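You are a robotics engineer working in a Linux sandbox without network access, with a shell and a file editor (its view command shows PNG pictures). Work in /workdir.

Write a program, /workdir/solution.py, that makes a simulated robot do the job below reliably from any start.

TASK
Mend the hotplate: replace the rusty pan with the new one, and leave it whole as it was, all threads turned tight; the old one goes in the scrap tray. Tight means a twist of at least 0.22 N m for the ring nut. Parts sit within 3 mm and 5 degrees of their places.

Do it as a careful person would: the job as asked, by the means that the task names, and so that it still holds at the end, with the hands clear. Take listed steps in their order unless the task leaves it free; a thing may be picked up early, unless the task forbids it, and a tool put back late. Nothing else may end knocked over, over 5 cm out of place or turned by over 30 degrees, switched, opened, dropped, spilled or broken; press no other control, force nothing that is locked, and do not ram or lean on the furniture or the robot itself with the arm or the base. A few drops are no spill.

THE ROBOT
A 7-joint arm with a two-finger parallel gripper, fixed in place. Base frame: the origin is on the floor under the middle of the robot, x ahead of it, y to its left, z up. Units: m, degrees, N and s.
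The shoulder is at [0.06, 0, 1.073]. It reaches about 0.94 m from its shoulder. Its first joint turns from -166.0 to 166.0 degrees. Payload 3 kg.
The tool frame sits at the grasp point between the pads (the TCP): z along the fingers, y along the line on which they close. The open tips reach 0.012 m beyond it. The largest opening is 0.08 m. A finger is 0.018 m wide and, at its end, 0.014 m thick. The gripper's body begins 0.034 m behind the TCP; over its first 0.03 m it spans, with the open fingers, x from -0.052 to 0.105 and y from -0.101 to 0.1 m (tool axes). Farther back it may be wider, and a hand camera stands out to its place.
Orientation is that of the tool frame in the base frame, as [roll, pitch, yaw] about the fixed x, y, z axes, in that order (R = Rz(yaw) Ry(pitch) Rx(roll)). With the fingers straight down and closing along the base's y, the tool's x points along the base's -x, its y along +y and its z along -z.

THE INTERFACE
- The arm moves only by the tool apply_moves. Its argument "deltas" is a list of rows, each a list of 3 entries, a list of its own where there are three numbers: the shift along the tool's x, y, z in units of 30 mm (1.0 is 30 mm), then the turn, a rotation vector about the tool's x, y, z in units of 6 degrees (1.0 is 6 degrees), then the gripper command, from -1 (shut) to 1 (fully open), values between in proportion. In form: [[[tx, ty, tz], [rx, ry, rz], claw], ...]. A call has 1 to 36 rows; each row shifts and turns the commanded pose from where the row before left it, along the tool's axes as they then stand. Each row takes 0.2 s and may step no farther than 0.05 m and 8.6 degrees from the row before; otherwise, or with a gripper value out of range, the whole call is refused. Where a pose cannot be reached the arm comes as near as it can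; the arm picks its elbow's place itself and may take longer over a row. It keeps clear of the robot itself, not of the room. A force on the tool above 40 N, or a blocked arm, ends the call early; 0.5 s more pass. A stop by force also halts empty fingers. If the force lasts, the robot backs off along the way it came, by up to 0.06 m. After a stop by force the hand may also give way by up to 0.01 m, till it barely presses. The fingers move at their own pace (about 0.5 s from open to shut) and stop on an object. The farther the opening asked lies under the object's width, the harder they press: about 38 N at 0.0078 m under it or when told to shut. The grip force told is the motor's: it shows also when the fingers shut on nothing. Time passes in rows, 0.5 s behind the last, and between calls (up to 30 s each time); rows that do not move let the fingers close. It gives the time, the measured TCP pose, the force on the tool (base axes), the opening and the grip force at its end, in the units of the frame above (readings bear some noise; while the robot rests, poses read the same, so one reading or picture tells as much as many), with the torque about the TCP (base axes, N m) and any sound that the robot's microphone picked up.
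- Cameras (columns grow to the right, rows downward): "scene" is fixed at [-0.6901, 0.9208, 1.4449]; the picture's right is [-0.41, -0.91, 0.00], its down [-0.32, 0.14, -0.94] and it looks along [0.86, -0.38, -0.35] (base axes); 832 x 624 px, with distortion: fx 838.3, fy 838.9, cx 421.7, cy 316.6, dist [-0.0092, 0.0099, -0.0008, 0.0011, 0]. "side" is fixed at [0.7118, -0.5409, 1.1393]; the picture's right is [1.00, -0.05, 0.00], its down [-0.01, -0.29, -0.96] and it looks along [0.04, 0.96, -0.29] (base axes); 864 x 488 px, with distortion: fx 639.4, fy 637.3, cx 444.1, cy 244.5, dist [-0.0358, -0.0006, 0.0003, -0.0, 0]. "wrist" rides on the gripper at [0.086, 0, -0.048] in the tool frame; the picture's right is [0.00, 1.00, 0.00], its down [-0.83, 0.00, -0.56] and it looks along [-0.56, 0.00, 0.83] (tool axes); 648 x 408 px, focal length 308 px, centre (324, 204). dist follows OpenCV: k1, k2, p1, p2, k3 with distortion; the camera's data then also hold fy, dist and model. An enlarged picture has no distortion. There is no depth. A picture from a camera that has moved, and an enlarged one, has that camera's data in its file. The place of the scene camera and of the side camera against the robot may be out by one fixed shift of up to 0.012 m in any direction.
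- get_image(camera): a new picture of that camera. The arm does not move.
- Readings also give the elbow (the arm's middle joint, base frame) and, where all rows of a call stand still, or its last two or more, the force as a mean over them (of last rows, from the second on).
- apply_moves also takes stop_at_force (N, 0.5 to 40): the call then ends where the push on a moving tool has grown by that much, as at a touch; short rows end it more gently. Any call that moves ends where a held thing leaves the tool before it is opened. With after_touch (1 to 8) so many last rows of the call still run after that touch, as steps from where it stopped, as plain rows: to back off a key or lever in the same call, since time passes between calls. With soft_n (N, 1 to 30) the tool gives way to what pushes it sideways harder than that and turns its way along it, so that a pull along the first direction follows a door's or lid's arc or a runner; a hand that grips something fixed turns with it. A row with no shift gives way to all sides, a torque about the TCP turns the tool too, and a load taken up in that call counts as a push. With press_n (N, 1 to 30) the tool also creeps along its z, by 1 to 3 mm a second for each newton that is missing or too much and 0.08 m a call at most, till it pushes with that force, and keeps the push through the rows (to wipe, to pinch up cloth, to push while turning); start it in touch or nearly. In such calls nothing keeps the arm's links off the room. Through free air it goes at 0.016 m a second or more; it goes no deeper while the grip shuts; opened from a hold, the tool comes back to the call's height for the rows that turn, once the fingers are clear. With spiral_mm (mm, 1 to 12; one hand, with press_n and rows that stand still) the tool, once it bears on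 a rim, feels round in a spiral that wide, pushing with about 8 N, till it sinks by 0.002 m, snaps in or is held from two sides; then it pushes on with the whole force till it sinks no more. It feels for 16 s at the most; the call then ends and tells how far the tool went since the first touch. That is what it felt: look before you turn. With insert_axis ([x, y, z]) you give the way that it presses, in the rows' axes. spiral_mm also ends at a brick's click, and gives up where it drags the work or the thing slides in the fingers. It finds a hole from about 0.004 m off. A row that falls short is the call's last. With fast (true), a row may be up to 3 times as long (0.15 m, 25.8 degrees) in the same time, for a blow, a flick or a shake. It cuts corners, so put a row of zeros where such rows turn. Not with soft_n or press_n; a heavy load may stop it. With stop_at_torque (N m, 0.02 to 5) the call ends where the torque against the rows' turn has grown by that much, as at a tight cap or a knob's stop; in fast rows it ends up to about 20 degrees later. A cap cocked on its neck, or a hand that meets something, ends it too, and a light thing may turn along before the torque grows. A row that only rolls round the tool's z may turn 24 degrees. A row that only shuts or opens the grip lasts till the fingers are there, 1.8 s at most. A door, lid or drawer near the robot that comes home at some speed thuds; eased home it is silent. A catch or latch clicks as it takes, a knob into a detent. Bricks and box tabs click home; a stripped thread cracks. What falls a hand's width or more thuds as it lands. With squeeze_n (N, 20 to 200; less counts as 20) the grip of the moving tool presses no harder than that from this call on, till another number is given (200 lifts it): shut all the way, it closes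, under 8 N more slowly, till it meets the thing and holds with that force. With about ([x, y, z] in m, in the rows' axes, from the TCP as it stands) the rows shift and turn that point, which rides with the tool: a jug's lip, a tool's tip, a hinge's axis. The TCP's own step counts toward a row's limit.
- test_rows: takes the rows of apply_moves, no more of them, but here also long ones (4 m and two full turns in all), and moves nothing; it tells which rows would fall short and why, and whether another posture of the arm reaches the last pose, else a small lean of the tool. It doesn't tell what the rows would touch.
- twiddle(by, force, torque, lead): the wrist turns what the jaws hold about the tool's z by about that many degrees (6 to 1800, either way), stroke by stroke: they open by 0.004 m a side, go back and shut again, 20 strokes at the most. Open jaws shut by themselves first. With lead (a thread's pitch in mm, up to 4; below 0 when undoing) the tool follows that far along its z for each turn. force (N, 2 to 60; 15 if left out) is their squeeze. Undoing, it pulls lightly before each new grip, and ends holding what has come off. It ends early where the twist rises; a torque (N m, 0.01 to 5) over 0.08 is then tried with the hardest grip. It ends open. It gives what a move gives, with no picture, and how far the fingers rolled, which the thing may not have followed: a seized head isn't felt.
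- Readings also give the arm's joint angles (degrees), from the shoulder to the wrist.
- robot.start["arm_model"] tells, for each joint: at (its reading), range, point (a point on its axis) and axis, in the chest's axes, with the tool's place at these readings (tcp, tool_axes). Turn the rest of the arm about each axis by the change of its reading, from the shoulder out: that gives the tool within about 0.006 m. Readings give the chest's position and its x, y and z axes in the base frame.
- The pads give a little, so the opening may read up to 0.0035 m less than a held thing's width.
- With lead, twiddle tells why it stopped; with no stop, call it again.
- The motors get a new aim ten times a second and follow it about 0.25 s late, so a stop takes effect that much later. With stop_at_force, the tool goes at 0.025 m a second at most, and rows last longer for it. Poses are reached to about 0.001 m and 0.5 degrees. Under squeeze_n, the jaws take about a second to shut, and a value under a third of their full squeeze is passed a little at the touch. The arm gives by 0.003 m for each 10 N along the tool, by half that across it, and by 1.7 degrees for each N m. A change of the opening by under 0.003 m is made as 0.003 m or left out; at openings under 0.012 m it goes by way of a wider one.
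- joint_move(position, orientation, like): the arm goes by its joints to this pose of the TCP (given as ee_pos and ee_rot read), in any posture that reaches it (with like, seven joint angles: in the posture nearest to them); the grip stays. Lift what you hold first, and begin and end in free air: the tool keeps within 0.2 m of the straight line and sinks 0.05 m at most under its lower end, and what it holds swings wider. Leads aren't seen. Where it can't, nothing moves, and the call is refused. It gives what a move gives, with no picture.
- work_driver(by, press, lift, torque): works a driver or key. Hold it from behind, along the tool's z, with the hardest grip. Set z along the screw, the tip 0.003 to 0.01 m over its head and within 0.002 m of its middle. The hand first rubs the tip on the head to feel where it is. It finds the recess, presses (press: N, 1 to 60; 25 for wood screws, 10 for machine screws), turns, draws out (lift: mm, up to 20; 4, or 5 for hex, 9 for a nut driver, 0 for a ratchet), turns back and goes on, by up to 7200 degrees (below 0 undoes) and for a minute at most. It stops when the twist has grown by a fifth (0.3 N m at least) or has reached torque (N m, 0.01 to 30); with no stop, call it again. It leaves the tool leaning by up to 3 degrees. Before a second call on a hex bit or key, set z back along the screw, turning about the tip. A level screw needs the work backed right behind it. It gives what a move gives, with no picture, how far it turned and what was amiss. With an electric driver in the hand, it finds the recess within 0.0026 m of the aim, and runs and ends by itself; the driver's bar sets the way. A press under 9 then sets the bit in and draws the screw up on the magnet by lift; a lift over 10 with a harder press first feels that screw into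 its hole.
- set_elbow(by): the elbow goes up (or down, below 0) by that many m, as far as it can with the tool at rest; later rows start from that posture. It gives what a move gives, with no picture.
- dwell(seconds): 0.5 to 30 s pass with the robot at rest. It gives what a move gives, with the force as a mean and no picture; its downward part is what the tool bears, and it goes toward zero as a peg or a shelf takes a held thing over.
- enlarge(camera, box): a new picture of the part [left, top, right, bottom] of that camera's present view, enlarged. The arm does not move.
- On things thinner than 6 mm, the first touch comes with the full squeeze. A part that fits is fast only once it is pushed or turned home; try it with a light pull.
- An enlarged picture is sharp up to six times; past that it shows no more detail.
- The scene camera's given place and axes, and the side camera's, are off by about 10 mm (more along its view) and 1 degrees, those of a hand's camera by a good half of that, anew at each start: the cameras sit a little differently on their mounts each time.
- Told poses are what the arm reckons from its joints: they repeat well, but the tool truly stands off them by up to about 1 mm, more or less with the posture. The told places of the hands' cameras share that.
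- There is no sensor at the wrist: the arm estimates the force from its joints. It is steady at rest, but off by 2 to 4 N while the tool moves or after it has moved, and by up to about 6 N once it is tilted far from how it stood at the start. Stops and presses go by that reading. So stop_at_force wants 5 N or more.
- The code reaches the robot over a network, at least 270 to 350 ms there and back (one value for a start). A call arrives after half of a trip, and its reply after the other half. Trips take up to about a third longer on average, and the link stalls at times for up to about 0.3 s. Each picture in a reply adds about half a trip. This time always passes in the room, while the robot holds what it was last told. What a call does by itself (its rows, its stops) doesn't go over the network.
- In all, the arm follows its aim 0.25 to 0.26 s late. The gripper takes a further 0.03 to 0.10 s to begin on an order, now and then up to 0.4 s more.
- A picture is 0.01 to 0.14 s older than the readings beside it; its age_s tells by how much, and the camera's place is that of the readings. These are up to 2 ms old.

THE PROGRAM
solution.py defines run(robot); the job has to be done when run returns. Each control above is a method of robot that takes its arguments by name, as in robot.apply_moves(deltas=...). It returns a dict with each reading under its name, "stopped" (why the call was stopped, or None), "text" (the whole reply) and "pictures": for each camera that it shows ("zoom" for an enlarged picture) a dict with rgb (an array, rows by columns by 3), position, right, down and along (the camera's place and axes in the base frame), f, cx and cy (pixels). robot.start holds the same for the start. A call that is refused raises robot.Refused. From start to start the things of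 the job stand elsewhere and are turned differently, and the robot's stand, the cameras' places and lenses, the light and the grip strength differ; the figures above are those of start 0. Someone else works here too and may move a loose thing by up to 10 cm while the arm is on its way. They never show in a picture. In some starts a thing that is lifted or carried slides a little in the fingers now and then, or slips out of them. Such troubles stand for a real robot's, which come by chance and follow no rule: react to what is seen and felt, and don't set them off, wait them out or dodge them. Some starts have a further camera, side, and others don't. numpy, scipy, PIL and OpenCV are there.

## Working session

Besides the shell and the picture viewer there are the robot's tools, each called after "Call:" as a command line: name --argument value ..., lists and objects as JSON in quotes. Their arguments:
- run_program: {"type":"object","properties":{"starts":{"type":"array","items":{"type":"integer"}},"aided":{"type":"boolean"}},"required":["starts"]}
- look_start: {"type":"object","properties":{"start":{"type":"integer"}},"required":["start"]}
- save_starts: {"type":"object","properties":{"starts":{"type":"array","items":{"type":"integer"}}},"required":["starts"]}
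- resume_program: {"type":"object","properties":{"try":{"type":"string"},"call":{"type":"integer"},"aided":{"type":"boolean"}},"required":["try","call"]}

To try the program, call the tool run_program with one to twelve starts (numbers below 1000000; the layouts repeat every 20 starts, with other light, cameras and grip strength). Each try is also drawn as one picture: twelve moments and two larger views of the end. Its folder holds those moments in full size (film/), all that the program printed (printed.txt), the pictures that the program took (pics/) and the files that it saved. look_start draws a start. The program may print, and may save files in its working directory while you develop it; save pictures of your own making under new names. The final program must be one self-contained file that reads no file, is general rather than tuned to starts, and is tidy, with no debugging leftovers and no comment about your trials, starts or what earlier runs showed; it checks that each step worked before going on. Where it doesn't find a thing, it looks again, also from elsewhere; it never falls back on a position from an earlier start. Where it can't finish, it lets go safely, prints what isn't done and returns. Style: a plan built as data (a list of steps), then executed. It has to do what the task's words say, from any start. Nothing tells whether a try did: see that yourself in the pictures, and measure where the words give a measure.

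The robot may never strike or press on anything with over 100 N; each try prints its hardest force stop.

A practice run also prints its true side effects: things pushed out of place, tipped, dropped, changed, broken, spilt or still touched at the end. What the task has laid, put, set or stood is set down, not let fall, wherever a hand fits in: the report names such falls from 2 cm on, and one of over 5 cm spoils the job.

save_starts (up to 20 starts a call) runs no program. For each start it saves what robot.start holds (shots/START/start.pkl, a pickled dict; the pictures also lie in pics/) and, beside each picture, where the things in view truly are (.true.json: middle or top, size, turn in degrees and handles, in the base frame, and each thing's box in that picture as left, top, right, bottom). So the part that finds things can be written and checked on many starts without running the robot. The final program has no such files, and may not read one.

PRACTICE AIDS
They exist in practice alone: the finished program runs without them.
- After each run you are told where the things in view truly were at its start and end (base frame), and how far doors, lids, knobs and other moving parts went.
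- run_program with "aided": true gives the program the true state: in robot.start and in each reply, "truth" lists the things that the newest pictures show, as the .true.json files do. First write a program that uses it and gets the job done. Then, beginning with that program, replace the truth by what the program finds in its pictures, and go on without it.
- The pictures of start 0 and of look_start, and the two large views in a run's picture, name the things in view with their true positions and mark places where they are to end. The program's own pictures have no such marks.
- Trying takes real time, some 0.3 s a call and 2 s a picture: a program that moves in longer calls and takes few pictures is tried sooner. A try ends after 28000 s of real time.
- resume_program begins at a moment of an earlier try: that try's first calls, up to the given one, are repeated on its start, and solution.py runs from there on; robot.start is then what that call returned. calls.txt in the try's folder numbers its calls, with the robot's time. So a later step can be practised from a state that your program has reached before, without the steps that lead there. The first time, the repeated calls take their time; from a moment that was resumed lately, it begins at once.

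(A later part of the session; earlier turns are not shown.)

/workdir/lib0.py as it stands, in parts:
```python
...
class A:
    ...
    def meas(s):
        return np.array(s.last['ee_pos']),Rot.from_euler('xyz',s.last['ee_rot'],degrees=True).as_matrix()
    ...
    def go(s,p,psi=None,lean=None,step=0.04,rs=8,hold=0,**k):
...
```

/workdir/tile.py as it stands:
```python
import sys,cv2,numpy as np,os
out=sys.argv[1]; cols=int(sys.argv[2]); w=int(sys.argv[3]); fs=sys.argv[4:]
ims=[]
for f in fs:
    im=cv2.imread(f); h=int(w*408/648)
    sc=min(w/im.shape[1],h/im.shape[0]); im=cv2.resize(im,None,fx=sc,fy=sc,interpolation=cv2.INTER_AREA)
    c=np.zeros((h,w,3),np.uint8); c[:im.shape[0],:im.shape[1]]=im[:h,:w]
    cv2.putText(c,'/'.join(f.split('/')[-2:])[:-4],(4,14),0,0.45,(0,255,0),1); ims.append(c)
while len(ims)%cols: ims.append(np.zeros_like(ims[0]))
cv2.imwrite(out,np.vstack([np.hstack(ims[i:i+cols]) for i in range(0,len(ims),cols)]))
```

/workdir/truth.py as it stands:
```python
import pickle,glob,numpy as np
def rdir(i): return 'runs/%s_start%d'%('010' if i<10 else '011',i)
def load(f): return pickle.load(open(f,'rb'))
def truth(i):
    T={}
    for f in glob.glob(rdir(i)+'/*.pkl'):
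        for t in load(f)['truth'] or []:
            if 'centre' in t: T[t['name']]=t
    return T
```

View /tmp/a.png

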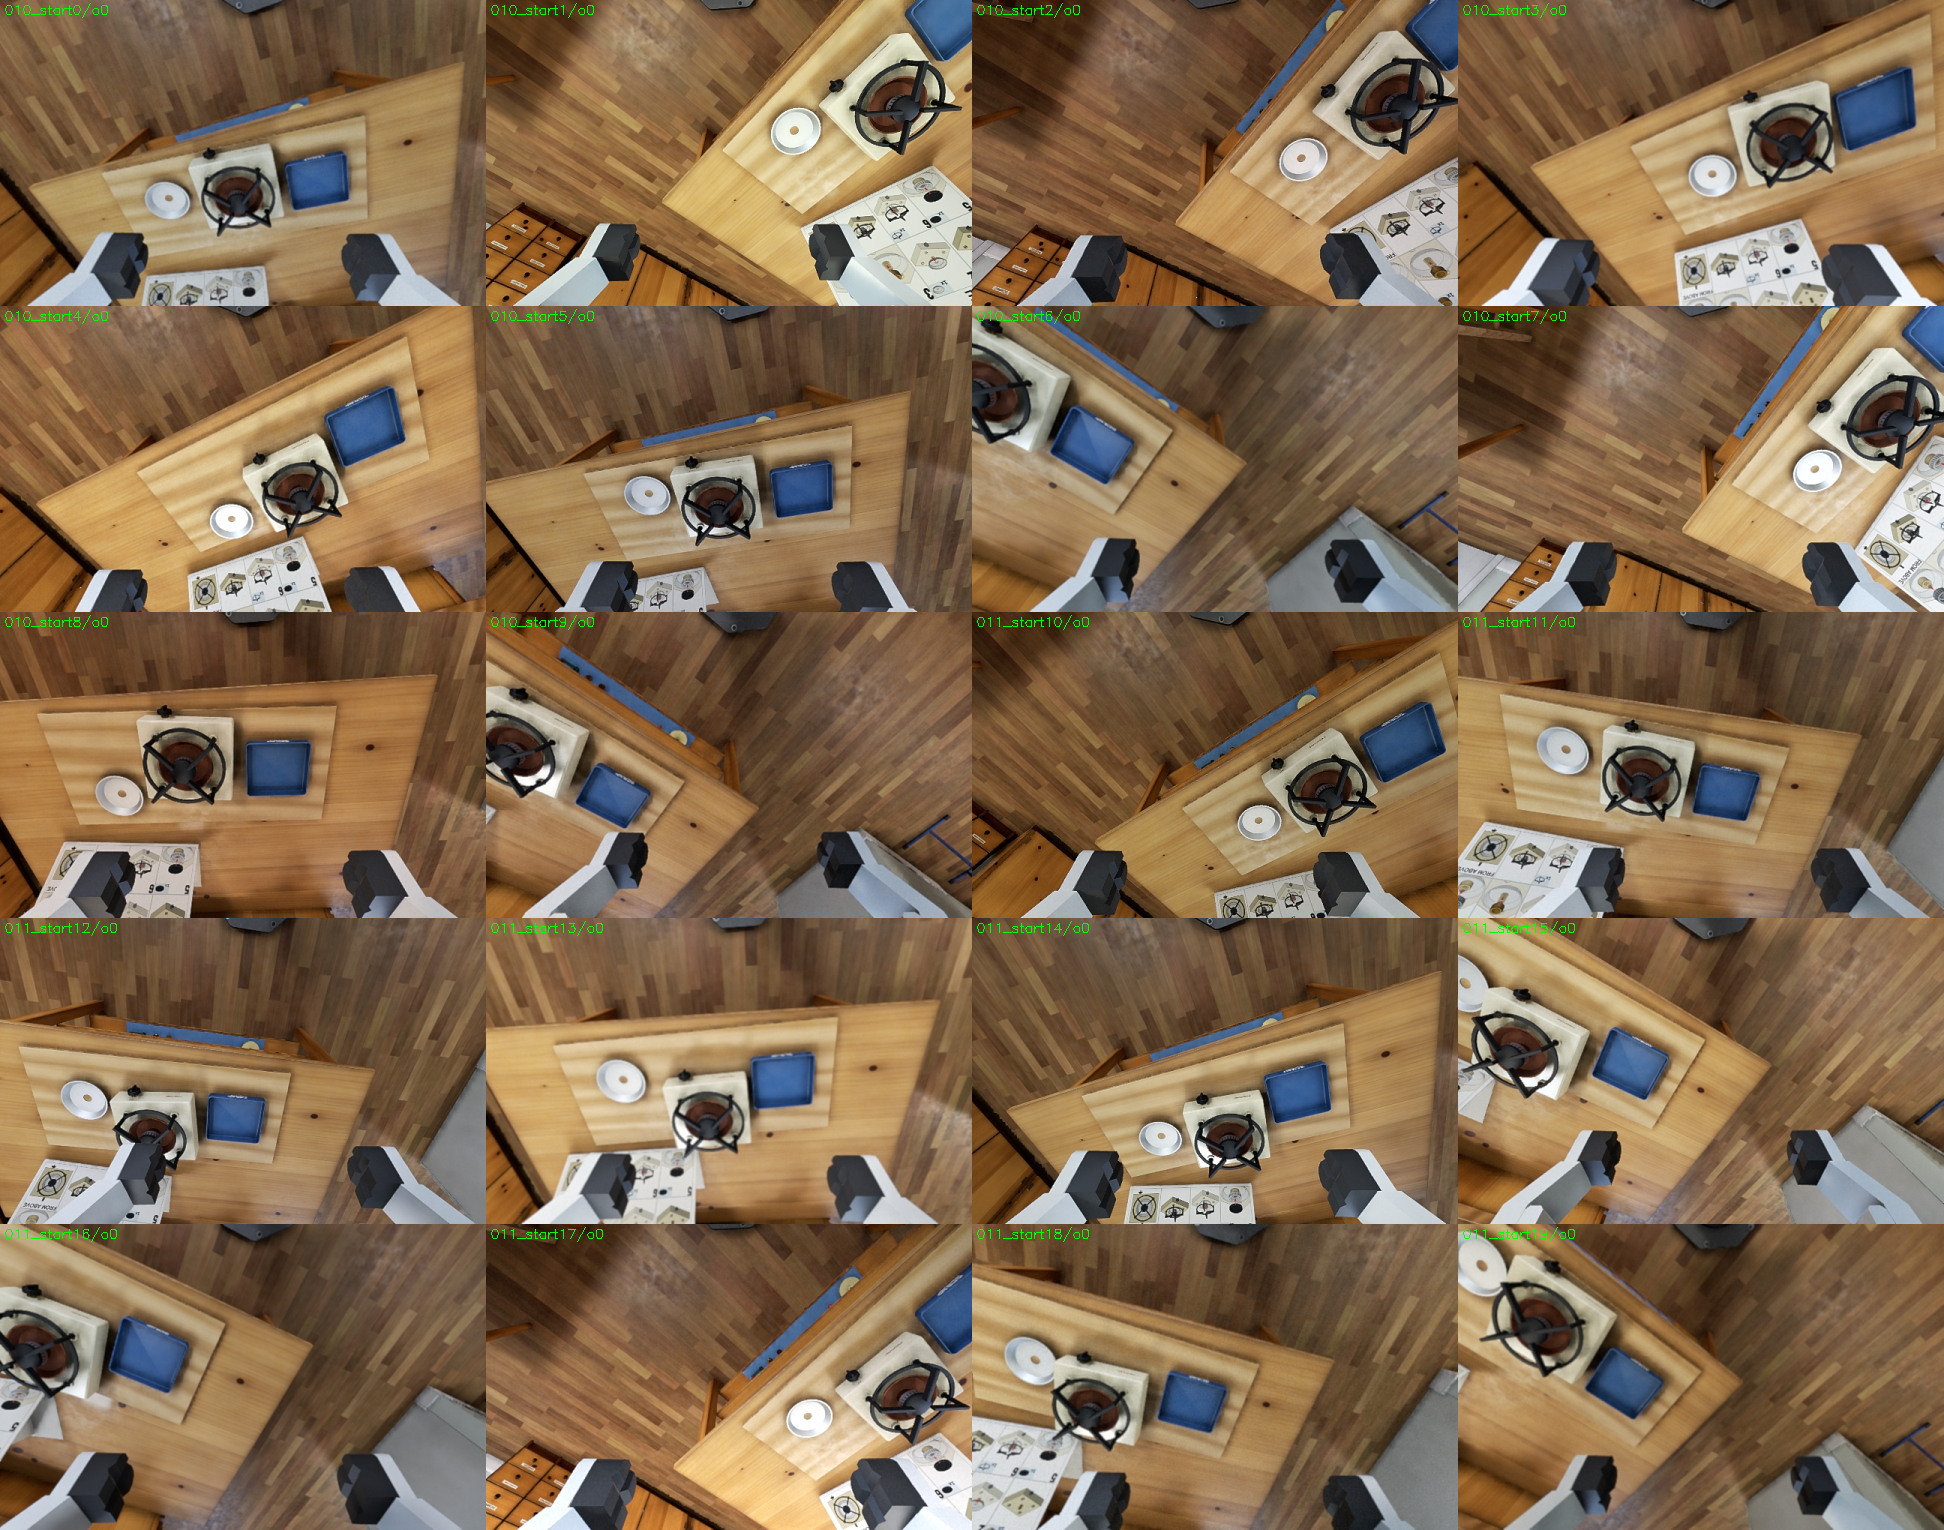

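```bash
cd /workdir; python -c "
from truth import *
for k,v in truth(0).items(): print(k,v)
d=load('runs/010_start0/o0.pkl'); print(d.keys()); print([ (t['name'],list(t.keys())) for t in d['truth'] if 'centre' not in t])
s=load('shots/0/start.pkl'); print(s.keys()); print(s['arm_model']); print(s['text'])
"; python tile.py /tmp/a.png 3 648 runs/004_start0/{a3s,b2s,n0s}.png runs/007_start0/{q20_1s,q20_2s,q20_3s,q20_1,q20_2,q20_3}.png
```

```text
hotplate {'name': 'hotplate', 'centre': [0.669, 0.31, 0.793], 'size': [0.21, 0.25, 0.093], 'yaw': -49.0, 'tilt': 0, 'foot_top_z': [0.747, 0.84]}
new pan {'name': 'new pan', 'centre': [0.817, 0.157, 0.756], 'size': [0.124, 0.124, 0.018], 'yaw': -93.0, 'tilt': 0, 'foot_top_z': [0.747, 0.765]}
flame crown {'name': 'flame crown', 'centre': [0.67, 0.311, 0.839], 'size': [0.052, 0.052, 0.02], 'yaw': -49.0, 'tilt': 0, 'foot_top_z': [0.829, 0.849]}
burner cap {'name': 'burner cap', 'centre': [0.67, 0.311, 0.85], 'size': [0.055, 0.055, 0.016], 'yaw': -49.0, 'tilt': 0, 'foot_top_z': [0.842, 0.858]}
pot grate {'name': 'pot grate', 'centre': [0.67, 0.311, 0.844], 'size': [0.18, 0.18, 0.068], 'yaw': -49.0, 'tilt': 0, 'foot_top_z': [0.81, 0.878]}
ring nut {'name': 'ring nut', 'centre': [0.67, 0.311, 0.821], 'size': [0.037, 0.037, 0.016], 'yaw': -49.0, 'tilt': 0, 'foot_top_z': [0.813, 0.829]}
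rusty pan {'name': 'rusty pan', 'centre': [0.67, 0.311, 0.819], 'size': [0.124, 0.124, 0.018], 'yaw': -49.0, 'tilt': 0, 'foot_top_z': [0.81, 0.828]}
maple pastry board {'name': 'maple pastry board', 'centre': [0.716, 0.34, 0.741], 'size': [0.72, 0.33, 0.012], 'yaw': -48.0, 'tilt': 0, 'foot_top_z': [0.735, 0.747]}
scrap tray {'name': 'scrap tray', 'centre': [0.562, 0.497, 0.759], 'size': [0.16, 0.15, 0.025], 'yaw': -48.0, 'tilt': 0, 'foot_top_z': [0.747, 0.772]}
green cutting board {'name': 'green cutting board', 'centre': [0.774, 0.406, 0.59], 'size': [0.72, 0.33, 0.012], 'yaw': -45.0, 'tilt': 0, 'foot_top_z': [0.584, 0.596]}
dict_keys(['position', 'right', 'down', 'along', 'f', 'cx', 'cy', 'age_s', 'rgb', 'ee_pos', 'ee_rot', 'gap', 'truth'])
[('scrap tray', ['name', 'top', 'size', 'yaw'])]
dict_keys(['stopped', 'text', 'time_s', 'ee_pos', 'ee_rot', 'ft_force', 'moment', 'finger_gap', 'finger_force', 'joint angles', 'elbow', 'chest position', 'chest axes', 'pictures', 'arm_model'])
{'at': [27.87, -26.73, 0.31, 142.43, 0.13, 64.35, 27.92], 'range': [[-164.0, 164.0], [-99.0, 99.0], [-164.0, 164.0], [6.0, 174.0], [-164.0, 164.0], [-33.0, 179.0], [-209.0, 119.0]], 'point': [[0.06, 0.0, 0.0], [0.06, 0.0, 0.0], [-0.0656, -0.0664, 0.2822], [-0.0007, -0.0316, 0.3193], [0.336, 0.1483, 0.2271], [0.336, 0.1483, 0.2271], [0.4136, 0.1897, 0.12]], 'axis': [[0.0, 0.0, 1.0], [-0.4675, 0.884, 0.0], [-0.3976, -0.2102, 0.8932], [-0.4718, 0.8817, -0.0025], [0.795, 0.4241, -0.4338], [-0.4709, 0.8822, -0.0004], [-0.0007, -0.0008, -1.0]], 'slides': [False, False, False, False, False, False, False], 'tcp': [0.4135, 0.1896, 0.02], 'tool_axes': [[-1.0, -0.0031, 0.0007], [-0.0031, 1.0, -0.0008], [-0.0007, -0.0008, -1.0]]}
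time_s: 0.0
ee_pos: [0.4136, 0.1895, 1.093]
ee_rot: [180.0, 0.0, -179.8]
ft_force: [0.0, 0.0, 0.0]
moment: [0.0, 0.0, 0.0]
finger_gap: 0.0799
finger_force: 0.1
joint angles: [27.9, -26.7, 0.3, 142.4, 0.1, 64.3, 27.9]
elbow: [-0.0011, -0.032, 1.3919]
chest position: [-0.0001, 0.0, 1.073]
chest axes: [[1.0, -0.0002, 0.0], [0.0002, 1.0, 0.0], [0.0, 0.0, 1.0]]
```

View /tmp/a.png

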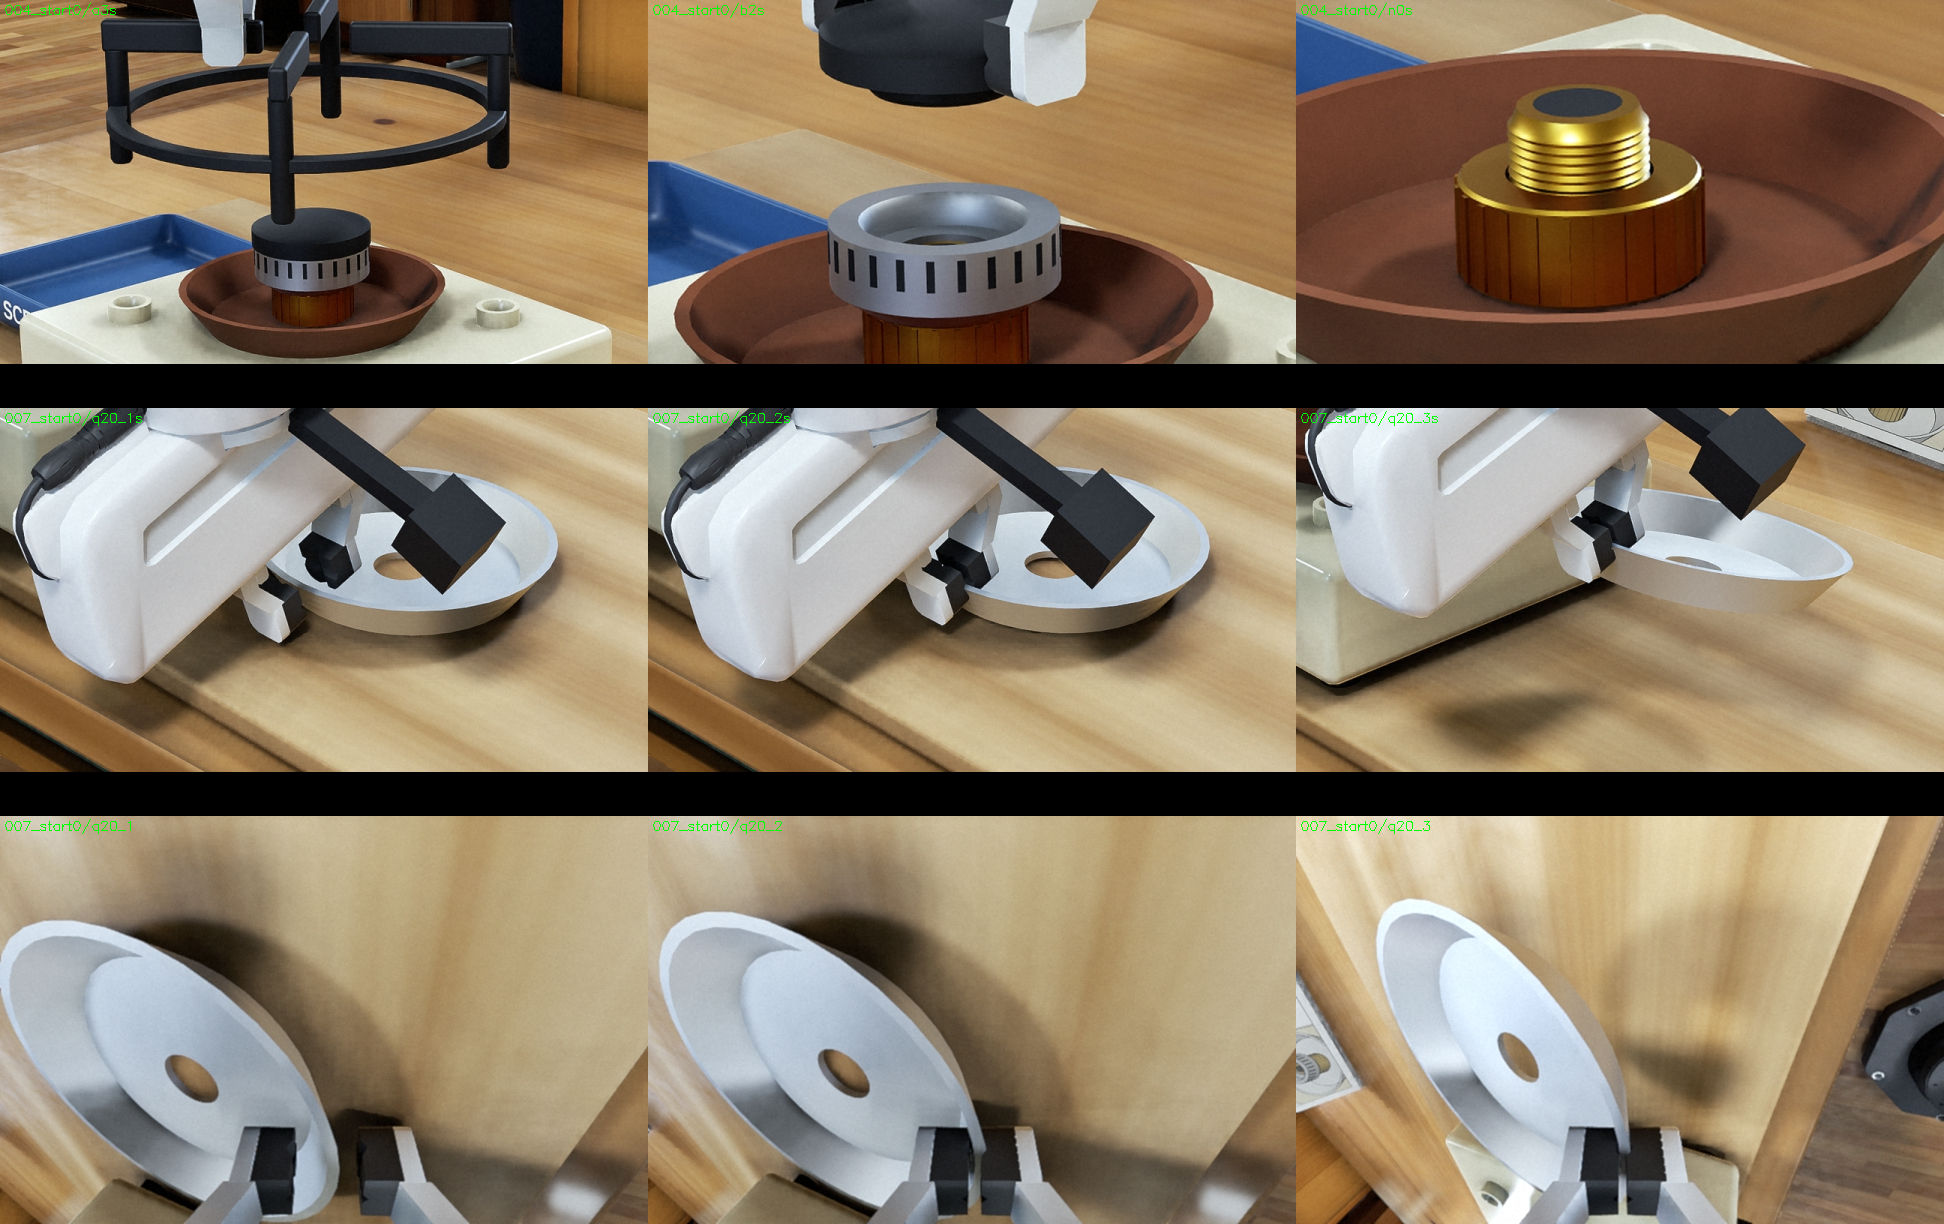

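```bash
cd /workdir; python tile.py /tmp/a.png 3 648 runs/010_start0/{fl,fm,fr}.png runs/010_start4/{fl,fm,fr}.png runs/010_start6/{fl,fm,fr}.png
```

```text
(no output)
```

View /tmp/a.png

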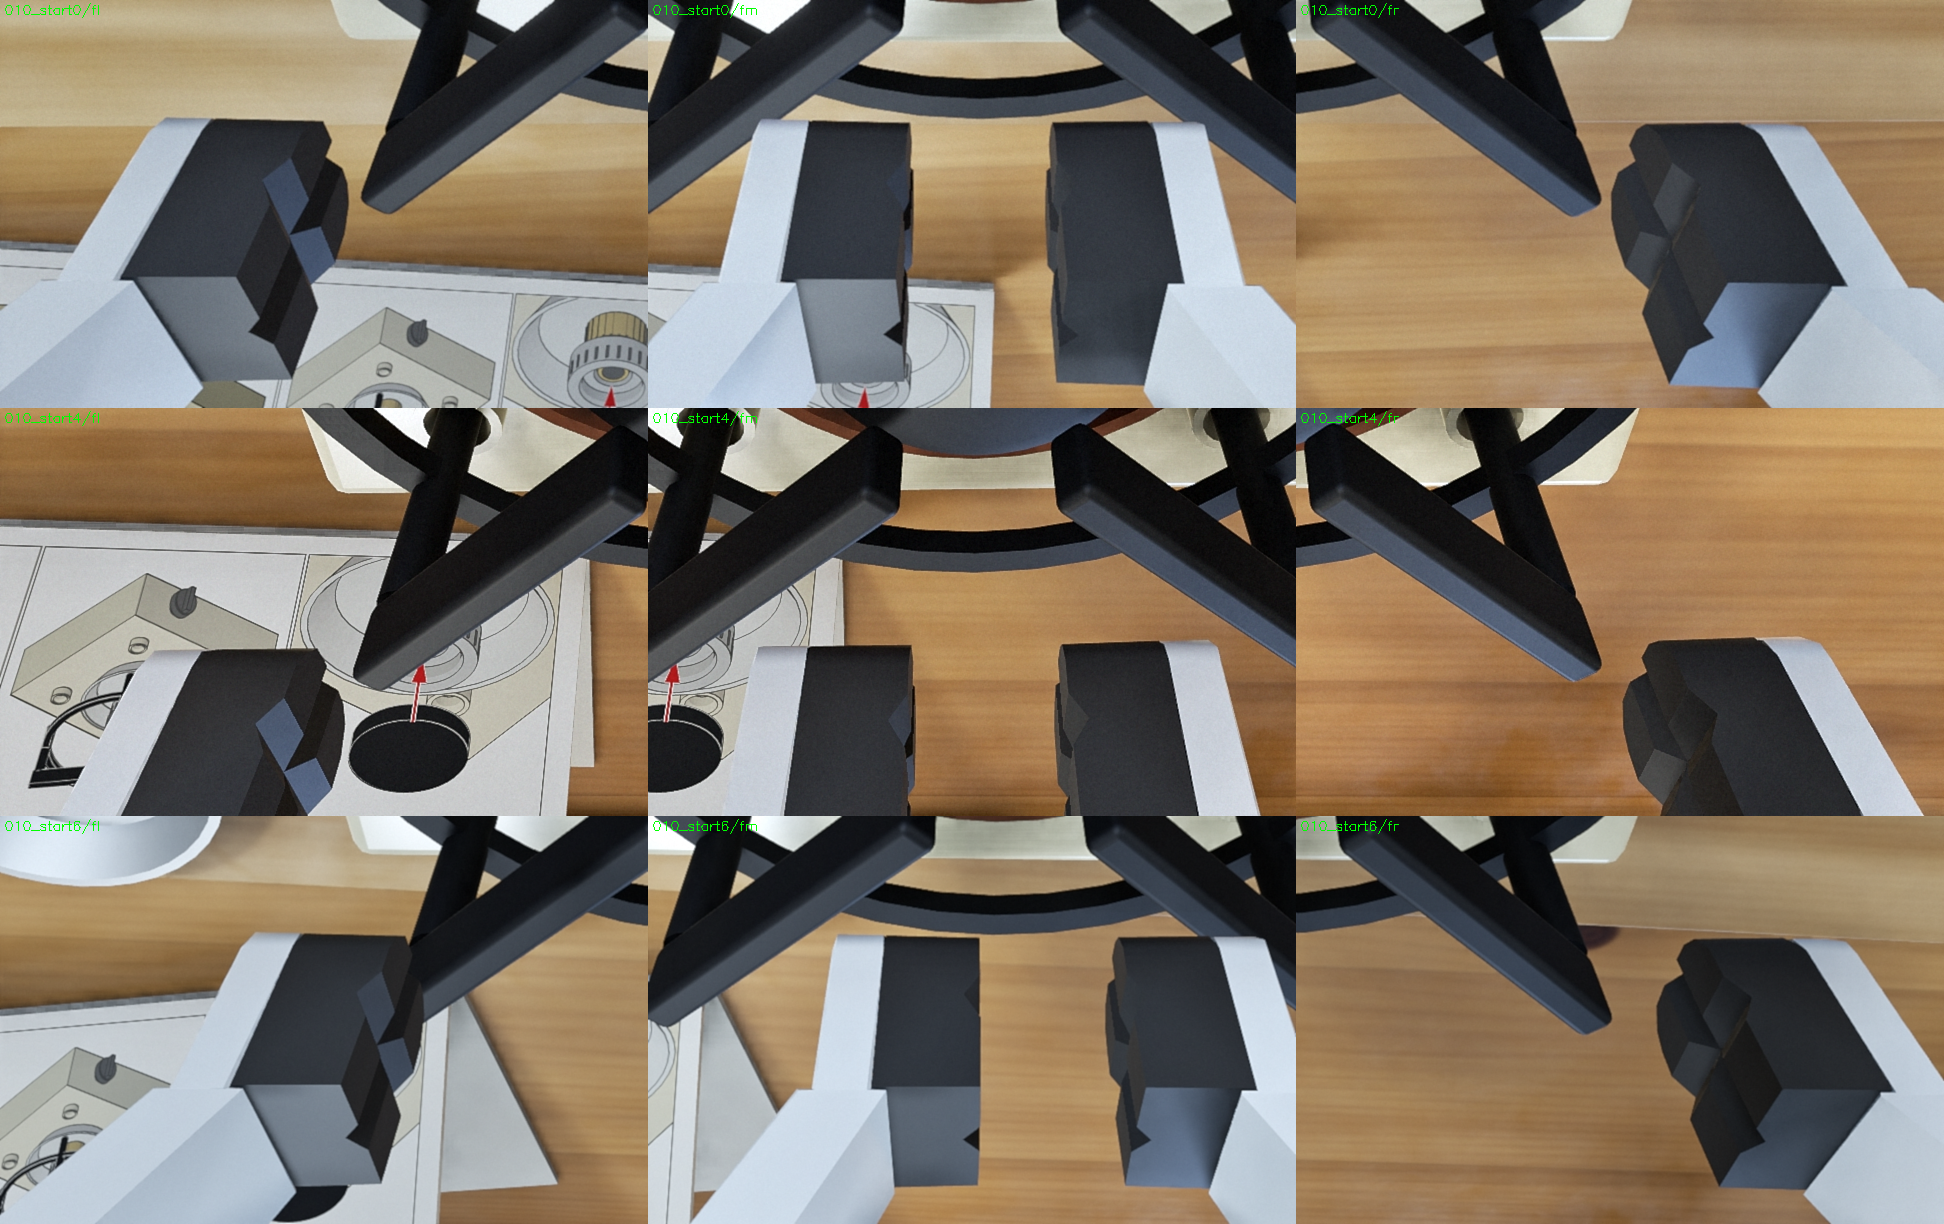

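```bash
cd /workdir; cat lib0.py > solution.py; cat >> solution.py <<'EOF'
def run(robot):
    a=A(robot); a.show=lambda t: None
    T={t['name']:t for t in robot.start['truth']}
    c=np.array(T['ring nut']['centre'])*[1,1,0]; hy=T['hotplate']['yaw']; psi=hy+90
    def rel(r,cam='wrist'):
        p=r['pictures'][cam]; R=Rot.from_euler('xyz',r['ee_rot'],degrees=True).as_matrix()
        C=np.array([p['right'],p['down'],p['along']]).T
        return np.round(1000*R.T@(np.array(p['position'])-r['ee_pos']),2),np.round(Rot.from_matrix(R.T@C).as_euler('xyz',degrees=True),2),p['age_s'],p['f']
    def err(t):
        p,R=a.meas(); print(t,np.round(1000*(p-a.p),1),np.round(np.degrees(Rot.from_matrix(R@a.R.T).as_rotvec()),2),a.last['time_s'],a.last['ft_force'])
    for dpsi,z in [(0,1.05),(60,0.98),(-60,1.0)]:
        a.go(c+z*Z,psi+dpsi,(0,0,0)); err('moved')
        r=robot.get_image(camera='wrist'); a.last=r; err('pic'); print(rel(r))
        r=robot.get_image(camera='wrist'); a.last=r; err('pic'); print(rel(r))
    print(list(r.keys()),r['pictures']['wrist']['right'],r['pictures']['wrist']['position'])
    r=robot.enlarge(camera='wrist',box=[200,100,400,226]); print(rel(r,'zoom'),list(r.keys()))
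    a.go(c+1.0*Z,psi,(0,0,0)); err('up')
    for i in range(4):
        a.go(a.p-0.015*Z,step=0.004,stop_at_force=7); err('down')
    for d in [(0.0005,0,0),(0.0005,0,0),(0.0005,0,0),(-0.0005,0,0),(-0.0005,0,0),(0,0.0005,0),(0,0.0005,0),(0,0.0005,0)]:
        a.go(a.p+d); err('tiny')
    a.last=robot.dwell(seconds=2); err('dwell')
EOF
```

```text
(no output)
```

Call:
run_program --starts '[0,12]' --aided true

```text
start 0: the program crashed; ended at 3 s after 2 calls; force stops 0; side effects: none; picture: runs/012_start0/film.png
truly, at the start (base frame, m): hotplate middle [0.669, 0.31, 0.793], turned -49.0 degrees; new pan middle [0.817, 0.157, 0.756], turned -93.0 degrees; flame crown middle [0.67, 0.311, 0.839], turned -49.0 degrees; burner cap middle [0.67, 0.311, 0.85], turned -49.0 degrees; pot grate middle [0.67, 0.311, 0.844], turned -49.0 degrees; ring nut middle [0.67, 0.311, 0.821], turned -49.0 degrees; rusty pan middle [0.67, 0.311, 0.819], turned -49.0 degrees; scrap tray top [0.562, 0.497, 0.751], turned -48.0 degrees
truly, at the end (base frame, m): hotplate middle [0.669, 0.31, 0.793], turned -49.0 degrees; new pan middle [0.817, 0.157, 0.756], turned -93.0 degrees; flame crown middle [0.67, 0.311, 0.839], turned -49.0 degrees; burner cap middle [0.67, 0.311, 0.85], turned -49.0 degrees; pot grate middle [0.67, 0.311, 0.844], turned -49.0 degrees; ring nut middle [0.67, 0.311, 0.821], turned -49.0 degrees; rusty pan middle [0.67, 0.311, 0.819], turned -49.0 degrees; scrap tray top [0.562, 0.497, 0.751], turned -48.0 degrees; maple pastry board middle [0.716, 0.34, 0.741], turned -48.0 degrees; scrap tray middle [0.562, 0.497, 0.759], turned -48.0 degrees
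moved [ 0.  -0.4 -0.3] [-0.07  0.08  0.2 ] 2.4 [-0.4, -1.2, 0.5]
Traceback (most recent call last):
  File "solution.py", line 68, in run
    r=robot.get_image(camera='wrist'); a.last=r; err('pic'); print(rel(r))
                                                 ~~~^^^^^^^
  File "solution.py", line 65, in err
    p,R=a.meas(); print(t,np.round(1000*(p-a.p),1),np.round(np.degrees(Rot.from_matrix(R@a.R.T).as_rotvec()),2),a.last['time_s'],a.last['ft_force'])
        ~~~~~~^^
  File "solution.py", line 12, in meas
    return np.array(s.last['ee_pos']),Rot.from_euler('xyz',s.last['ee_rot'],degrees=True).as_matrix()
                    ~~~~~~^^^^^^^^^^
KeyError: 'ee_pos'

start 12: the program crashed; ended at 4 s after 2 calls; force stops 0; side effects: none; picture: runs/012_start12/film.png
truly, at the start (base frame, m): hotplate middle [0.722, 0.45, 0.793], turned -38.0 degrees; new pan middle [0.838, 0.27, 0.756], turned 122.0 degrees; flame crown middle [0.723, 0.451, 0.839], turned -38.0 degrees; burner cap middle [0.723, 0.451, 0.85], turned -38.0 degrees; pot grate middle [0.723, 0.451, 0.844], turned -38.0 degrees; ring nut middle [0.723, 0.451, 0.821], turned -38.0 degrees; rusty pan middle [0.723, 0.451, 0.819], turned -38.0 degrees; scrap tray top [0.543, 0.573, 0.751], turned -43.0 degrees; scrap tray middle [0.543, 0.573, 0.759], turned -43.0 degrees
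truly, at the end (base frame, m): hotplate middle [0.722, 0.45, 0.793], turned -38.0 degrees; new pan middle [0.838, 0.27, 0.756], turned 122.0 degrees; flame crown middle [0.723, 0.451, 0.839], turned -38.0 degrees; burner cap middle [0.723, 0.451, 0.85], turned -38.0 degrees; pot grate middle [0.723, 0.451, 0.844], turned -38.0 degrees; ring nut middle [0.723, 0.451, 0.821], turned -38.0 degrees; rusty pan middle [0.723, 0.451, 0.819], turned -38.0 degrees; scrap tray top [0.543, 0.573, 0.751], turned -43.0 degrees; maple pastry board middle [0.71, 0.43, 0.741], turned -43.0 degrees; scrap tray middle [0.543, 0.573, 0.759], turned -43.0 degrees
moved [0. 0. 0.] [0. 0. 0.] 3.3 [-0.2, 2.1, 2.1]
Traceback (most recent call last):
  File "solution.py", line 68, in run
    r=robot.get_image(camera='wrist'); a.last=r; err('pic'); print(rel(r))
                                                 ~~~^^^^^^^
  File "solution.py", line 65, in err
    p,R=a.meas(); print(t,np.round(1000*(p-a.p),1),np.round(np.degrees(Rot.from_matrix(R@a.R.T).as_rotvec()),2),a.last['time_s'],a.last['ft_force'])
        ~~~~~~^^
  File "solution.py", line 12, in meas
    return np.array(s.last['ee_pos']),Rot.from_euler('xyz',s.last['ee_rot'],degrees=True).as_matrix()
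                    ~~~~~~^^^^^^^^^^
KeyError: 'ee_pos'
```

```bash
cd /workdir; python - <<'EOF'
s=open('solution.py').read()
s=s.replace("def rel(r,cam='wrist'):\n        p=r['pictures'][cam];","def rel(r,cam='wrist'):\n        p=r['pictures'][cam]; r=a.last;")
s=s.replace("r=robot.get_image(camera='wrist'); a.last=r; err('pic'); print(rel(r))","r=robot.get_image(camera='wrist'); print(' before',rel(r)); a.last=robot.dwell(seconds=0.5); err('pic'); print(' after ',rel(r))")
open('solution.py','w').write(s)
EOF
```

```text
(no output)
```

Call:
run_program --starts '[0]' --aided true

```text
start 0: the program ran to its end; ended at 42 s after 30 calls; force stops 0; side effects: none; picture: runs/013_start0/film.png
truly, at the start (base frame, m): hotplate middle [0.669, 0.31, 0.793], turned -49.0 degrees; new pan middle [0.817, 0.157, 0.756], turned -93.0 degrees; flame crown middle [0.67, 0.311, 0.839], turned -49.0 degrees; burner cap middle [0.67, 0.311, 0.85], turned -49.0 degrees; pot grate middle [0.67, 0.311, 0.844], turned -49.0 degrees; ring nut middle [0.67, 0.311, 0.821], turned -49.0 degrees; rusty pan middle [0.67, 0.311, 0.819], turned -49.0 degrees; scrap tray top [0.562, 0.497, 0.751], turned -48.0 degrees
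truly, at the end (base frame, m): hotplate middle [0.669, 0.31, 0.793], turned -49.0 degrees; new pan middle [0.817, 0.157, 0.756], turned -93.0 degrees; flame crown middle [0.67, 0.311, 0.839], turned -49.0 degrees; burner cap middle [0.67, 0.311, 0.85], turned -49.0 degrees; pot grate middle [0.67, 0.311, 0.844], turned -49.0 degrees; ring nut middle [0.67, 0.311, 0.821], turned -49.0 degrees; rusty pan middle [0.67, 0.311, 0.819], turned -49.0 degrees; scrap tray top [0.562, 0.497, 0.751], turned -48.0 degrees; maple pastry board middle [0.716, 0.34, 0.741], turned -48.0 degrees; scrap tray middle [0.562, 0.497, 0.759], turned -48.0 degrees; green cutting board middle [0.774, 0.406, 0.59], turned -45.0 degrees
ter  (array([ 86.54,  -1.11, -47.45]), array([-3.420e+01, -4.000e-02,  8.991e+01]), 0.028, 307.7)
moved [ 0.   0.  -0.9] [ 0.02 -0.1   0.1 ] 8.7 [-0.8, 1.1, 0.2]
 before (array([ 86.45,   0.27, -47.4 ]), array([-3.406e+01,  1.000e-02,  8.993e+01]), 0.031, 307.7)
pic [-0.3  0.3 -0.8] [-0.1  -0.02  0.  ] 10.8 [-1.4, 1.3, 0.0]
 after  (array([ 8.688e+01, -4.000e-02, -4.715e+01]), array([-34.16,  -0.09,  89.83]), 0.031, 307.7)
 before (array([ 8.687e+01,  6.000e-02, -4.715e+01]), array([-3.417e+01, -8.000e-02,  8.989e+01]), 0.045, 307.7)
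pic [-0.3  0.3 -0.8] [-0.1  -0.02  0.  ] 12.8 [-1.5, 1.3, 0.0]
 after  (array([ 8.687e+01,  6.000e-02, -4.715e+01]), array([-3.417e+01, -8.000e-02,  8.989e+01]), 0.045, 307.7)
moved [-0.3  0.1 -1.4] [-0.03 -0.09 -0.3 ] 16.6 [0.6, 0.5, 0.2]
 before (array([ 85.64,  -1.2 , -47.15]), array([-3.425e+01, -3.000e-02,  8.965e+01]), 0.053, 307.7)
pic [-0.4  0.2 -1.7] [-0.03 -0.09  0.  ] 18.6 [0.5, 1.0, 0.9]
 after  (array([ 85.52,  -0.81, -47.45]), array([-3.425e+01, -3.000e-02,  8.995e+01]), 0.053, 307.7)
 before (array([ 85.48,  -0.91, -47.45]), array([-3.425e+01, -2.000e-02,  8.991e+01]), 0.054, 307.7)
pic [-0.4  0.2 -1.7] [-0.03 -0.09  0.  ] 20.6 [0.5, 1.1, 0.9]
 after  (array([ 85.48,  -0.91, -47.45]), array([-3.425e+01, -2.000e-02,  8.991e+01]), 0.054, 307.7)
['stopped', 'text', 'taken', 'truth', 'pictures'] [ 3.242e-01  9.461e-01 -4.000e-04] [0.5884 0.3382 1.0456]
(array([ 85.48,  -0.91, -47.45]), array([-3.425e+01, -2.000e-02,  8.991e+01]), 0.042, 996.3) ['stopped', 'text', '3.24 times; it has an f, cx and cy of its own', 'truth', 'pictures']
up [-0.7  0.2 -2.2] [-0.14  0.01  0.2 ] 23.8 [1.0, -0.6, 0.4]
down [-0.4  0.1 -1.7] [-0.14  0.01  0.  ] 25.5 [0.2, 0.4, 0.0]
down [-0.1  0.  -1.5] [-0.14  0.01  0.  ] 27.1 [-0.5, 0.3, 1.6]
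down [-0.1  0.1 -2.3] [-0.14  0.01  0.  ] 28.8 [0.6, 1.4, 0.1]
down [ 0.3  0.  -1.7] [-0.14  0.01  0.  ] 30.5 [0.3, -0.7, -0.1]
tiny [-0.3 -0.1 -2.1] [-0.14  0.01  0.  ] 31.6 [0.3, -0.8, -0.2]
tiny [-0.8 -0.1 -2.1] [-0.14  0.01  0.  ] 32.7 [0.3, -0.8, -0.2]
tiny [-0.1  0.5 -2.2] [-0.14  0.01  0.  ] 33.7 [-0.6, -1.0, -0.1]
tiny [ 0.4  0.5 -2. ] [-0.14  0.01  0.  ] 34.8 [-0.5, -1.0, -0.1]
tiny [-0.4  0.  -2. ] [-0.08 -0.07  0.  ] 36.0 [-0.8, -1.1, 0.0]
tiny [-0.2  0.4 -2.3] [-0.14  0.01  0.  ] 37.1 [0.7, -0.9, 1.0]
tiny [-0.1  0.  -2. ] [-0.14  0.01  0.  ] 38.1 [0.7, -0.9, 1.0]
tiny [-0.1 -0.5 -2.1] [-0.14  0.01  0.  ] 39.2 [0.7, -0.9, 1.0]
dwell [-0.1 -0.5 -2.1] [-0.14  0.01  0.  ] 42.1 [0.7, -0.9, 1.0]
```

```bash
mkdir -p /workdir/src && cd /workdir/src && cat > a_geometry.py <<'EOF'
"""Mends the hotplate: strips the burner, scraps the rusty pan, fits the new one, builds it all up again.

Everything is found with the hand camera, by fitting the outlines of the things' shapes to its pictures.
Poses are 4 x 4 matrices in the base frame. A thing's own frame sits under its middle, with z up.
The hand's frame is the tool frame turned over: z runs up the fingers, and the camera stands at -x.
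"""
import itertools

import cv2
import numpy as np
from numpy.linalg import inv, norm
from scipy.spatial.transform import Rotation

MM = 0.001
UP = np.array([0.0, 0.0, 1.0])


# ------------------------------------------------------------------------------------------ frames

def frame(position=(0, 0, 0), turn=(0, 0, 0)):
    """A pose from a position and a rotation vector in degrees."""
    pose = np.eye(4)
    pose[:3, :3] = Rotation.from_rotvec(np.radians(turn)).as_matrix()
    pose[:3, 3] = position
    return pose


def upright(position=(0, 0, 0), yaw=0.0):
    return frame(position, (0, 0, yaw))


def raised(pose, height):
    return frame(height * UP) @ pose


def transform(pose, points):
    return points @ pose[:3, :3].T + pose[:3, 3]


def place_of(pose):
    return pose[:3, 3]


def yaw_of(pose):
    return np.degrees(np.arctan2(pose[1, 0] - pose[0, 1], pose[0, 0] + pose[1, 1]))


def turn_of(pose):
    return np.degrees(Rotation.from_matrix(pose[:3, :3]).as_rotvec())


def lean_of(pose):
    """The turn that is left of a pose once its yaw is taken out."""
    return turn_of(upright(yaw=-yaw_of(pose)) @ pose)


def tilt_of(pose):
    return norm(lean_of(pose))


def heading(yaw):
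    return np.array([np.cos(np.radians(yaw)), np.sin(np.radians(yaw)), 0.0])


def bearing(vector):
    return np.degrees(np.arctan2(vector[1], vector[0]))


def wrapped(angle, period=360.0):
    return (angle + period / 2) % period - period / 2


def unit(vectors):
    return vectors / np.maximum(norm(vectors, axis=-1, keepdims=True), 1e-12)


def lattice(*axes):
    """All combinations of the values on the axes, one to a row."""
    return np.stack(np.meshgrid(*axes, indexing="ij"), axis=-1).reshape(-1, len(axes))


def around(half, step):
    """Values a step apart from -half to half."""
    count = int(round(half / step))
    return step * np.arange(-count, count + 1)


EOF
cat > b_shapes.py <<'EOF'
# ------------------------------------------------------------------------------------------ shapes

class Sweep:
    """A profile of (radius, height) in mm, swept round z from the underside outward and up.

    stretch draws the circles out to rounded rectangles; creases are the profile's points that show as lines.
    """

    def __init__(self, profile, creases=(), stretch=(0, 0), at=(0, 0, 0), sides=32):
        angle = (np.arange(sides) + 0.5) * 2 * np.pi / sides
        spokes = np.stack([np.cos(angle), np.sin(angle), 0 * angle], axis=1)
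        corners = np.sign(spokes) * (*stretch, 0) + at
        self.rings = MM * np.array([corners + radius * spokes + height * UP for radius, height in profile])
        self.creases = np.isin(np.arange(len(profile)), creases)

    def turned(self, yaw):
        self.rings = transform(upright(yaw=yaw), self.rings)
        return self


class Shape:
    """The triangles of some sweeps, and points along their edges with the normals of the faces to both sides."""

    def __init__(self, sweeps, spacing=2.5 * MM):
        triangles, edges = [], []
        for sweep in sweeps:
            ring, beside = sweep.rings, np.roll(sweep.rings, -1, axis=1)
            normal = unit(np.cross(beside[:-1] - ring[1:], beside[1:] - ring[:-1]))
            triangles += [np.stack(corners, axis=2).reshape(-1, 3, 3)
                          for corners in ((ring[:-1], beside[:-1], beside[1:]), (ring[:-1], beside[1:], ring[1:]))]
            crease = np.broadcast_to(sweep.creases[1:-1, None, None], ring[1:-1].shape)
            edges += [np.stack(edge, axis=2).reshape(-1, 5, 3) for edge in (
                (ring[1:-1], beside[1:-1], normal[:-1], normal[1:], crease),
                (ring[1:], ring[:-1], np.roll(normal, 1, axis=1), normal, 0 * normal))]
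        self.triangles = np.concatenate(triangles)
        start, end, first, second, crease = np.concatenate(edges).transpose(1, 0, 2)
        convex = np.sum(np.cross(first, second) * unit(end - start), axis=1) > 0.01
        counts = np.ceil(norm(end - start, axis=1) / spacing).astype(int) * (convex | (crease[:, 0] > 0))
        edge = np.repeat(np.arange(len(counts)), counts)
        share = np.concatenate([(np.arange(count) + 0.5) / count for count in counts if count])
        self.points = start[edge] + share[:, None] * (end - start)[edge]
        self.tangents = unit(end - start)[edge]
        self.normals = np.stack([first[edge], second[edge]])
        self.crease = crease[edge, 0] > 0

    def contour(self, eye):
        """Which edge points lie on the silhouette or on a crease that faces the eye."""
        first, second = np.sum(self.normals * (eye - self.points), axis=2) > 0
        return (first != second) | (self.crease & first)


def quartet(make):
    return [make().turned(yaw) for yaw in (0, 90, 180, 270)]


PAN_SHAPE = Shape([Sweep([(12, 3), (12, 0), (50, 0), (62, 18), (59, 18), (47.7, 3), (12, 3), (12, 0)], creases=(3, 4, 5, 6), sides=48)])
NUT_SHAPE = Shape([Sweep([(11.3, 0), (18.3, 0), (18.3, 15.3), (17.6, 16), (11.3, 16), (11.3, 0)], creases=(3, 4))], 1.5 * MM)
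CROWN_SHAPE = Shape([Sweep([(12, 0), (18, 0), (18, 4), (26, 4), (26, 20), (19, 20), (16, 17), (16, 10), (12, 10), (12, 0)], creases=(4, 5, 8))], 2 * MM)
CAP_SHAPE = Shape([Sweep([(0, 0), (15, 0), (15, 7), (27.5, 7), (27.5, 15), (0, 16)])], 2 * MM)
GRATE_SHAPE = Shape(
    [Sweep([(80, 26), (80, 20), (88, 20), (88, 26), (80, 26), (80, 20)], sides=48)]
    + quartet(lambda: Sweep([(0, 0), (4.5, 0), (4.5, 55), (0, 55)], at=(84, 0, 0), sides=12))
    + quartet(lambda: Sweep([(0, 55), (1, 55), (1, 67), (0, 68), (-3, 68)], stretch=(33, 3), at=(54, 0, 0), sides=4)))
BODY_SHAPE = Shape(
    [Sweep([(0, 0), (6, 0), (6, 60), (3, 63), (0, 63), (-99, 63)], stretch=(99, 94), sides=12),
     Sweep([(11, 63), (11, 91), (9, 93), (6.5, 93), (0, 93)], creases=(2, 3))]
    + [sweep.turned(45) for sweep in quartet(lambda: Sweep([(10.5, 63), (10.5, 70), (7.5, 70), (7.5, 63)], creases=(1, 2), at=(84, 0, 0), sides=16))])
EOF
cat > c_vision.py <<'EOF'
# ------------------------------------------------------------------------------------------ vision

class View:
    """A picture of the hand camera, with the hand's pose and opening."""

    def __init__(self, picture, hand, gap):
        self.image = cv2.GaussianBlur(np.float32(picture["rgb"]), (0, 0), 0.6)
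        self.focal = picture["f"]
        self.centre = np.array([picture["cx"], picture["cy"]])
        self.hand, self.gap = hand, gap

    def project(self, points):
        return self.focal * points[..., :2] / np.maximum(points[..., 2:], 0.01) + self.centre

    def holds(self, pixels, margin=4):
        return np.all((pixels > margin) & (pixels < np.array(self.image.shape[1::-1]) - 1 - margin), axis=-1)

    def across(self, points, tangents):
        """The unit normals, in the picture, of edges through these points."""
        along = unit(self.project(points + 1e-5 * tangents) - self.project(points))
        return along[..., ::-1] * (-1, 1)

    def colours(self, pixels):
        pixels = np.float32(pixels)
        return cv2.remap(self.image, pixels[..., 0], pixels[..., 1], cv2.INTER_LINEAR, borderMode=cv2.BORDER_REPLICATE)

    def edges(self, pixels, normals, reach):
        """For each pixel, the offset along its normal to the likeliest edge within reach, and that edge's strength."""
        steps = around(reach + 1.5, 0.5)
        line = pixels[:, None] + steps[:, None] * normals[:, None]
        profile = np.mean([self.colours(line + side * normals[:, None, ::-1] * (-1, 1)) for side in (-1.5, 0, 1.5)], axis=0)
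        profile = np.sqrt(profile + 10)
        slope = norm(profile[:, 2:] - profile[:, :-2], axis=2)
        before, here, after = slope[:, :-2], slope[:, 1:-1], slope[:, 2:]
        peaks = here * (here >= before) * (here > after)
        best = np.argmax(np.sqrt(peaks) * np.exp(-(steps[2:-2] / reach) ** 2), axis=1)
        before, here, after, strength = (part[np.arange(len(best)), best] for part in (before, here, after, peaks))
        fine = 0.25 * (after - before) / np.maximum(2 * here - before - after, 1e-6)
        return steps[2:-2][best] + np.clip(fine, -0.25, 0.25), strength


def hidden(points, triangles):
    """Which points lie behind one of the triangles; all in the camera's frame."""
    a, b, c = np.float32(triangles).transpose(1, 0, 2)
    normal = unit(np.cross(b - a, c - a))
    offset = np.sum(normal * a, axis=1)
    facing = offset < 0
    rays = np.float32(points).T
    covered = normal[facing] @ rays < offset[facing, None] - 0.4 * MM
    for start, end in ((a, b), (b, c), (c, a)):
        covered &= np.cross(start[facing], end[facing]) @ rays <= 0
    return covered.any(axis=0)
EOF
cd /workdir; cat > dev.py <<'EOF'
import pickle,glob,sys,time
import numpy as np, cv2
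from scipy.spatial.transform import Rotation
def source(names):
    return ''.join(open('/workdir/src/'+n).read() for n in names)
def loadsrc(g,upto='z'):
    import os
    for n in sorted(os.listdir('/workdir/src')):
        if n.endswith('.py') and n[0]<=upto: exec(compile(open('/workdir/src/'+n).read(),n,'exec'),g)
def rdir(i): return '/workdir/runs/%s_start%d'%('010' if i<10 else '011',i)
def load(f): return pickle.load(open(f,'rb'))
EOF
python tile.py /tmp/a.png 3 648 runs/004_start0/{b0z,b3z,f0z,f3z,n0z}.png runs/006_start0/{n3z,n4z}.png runs/008_start0/m0z.png runs/004_start0/f2s.png
```

```text
(no output)
```

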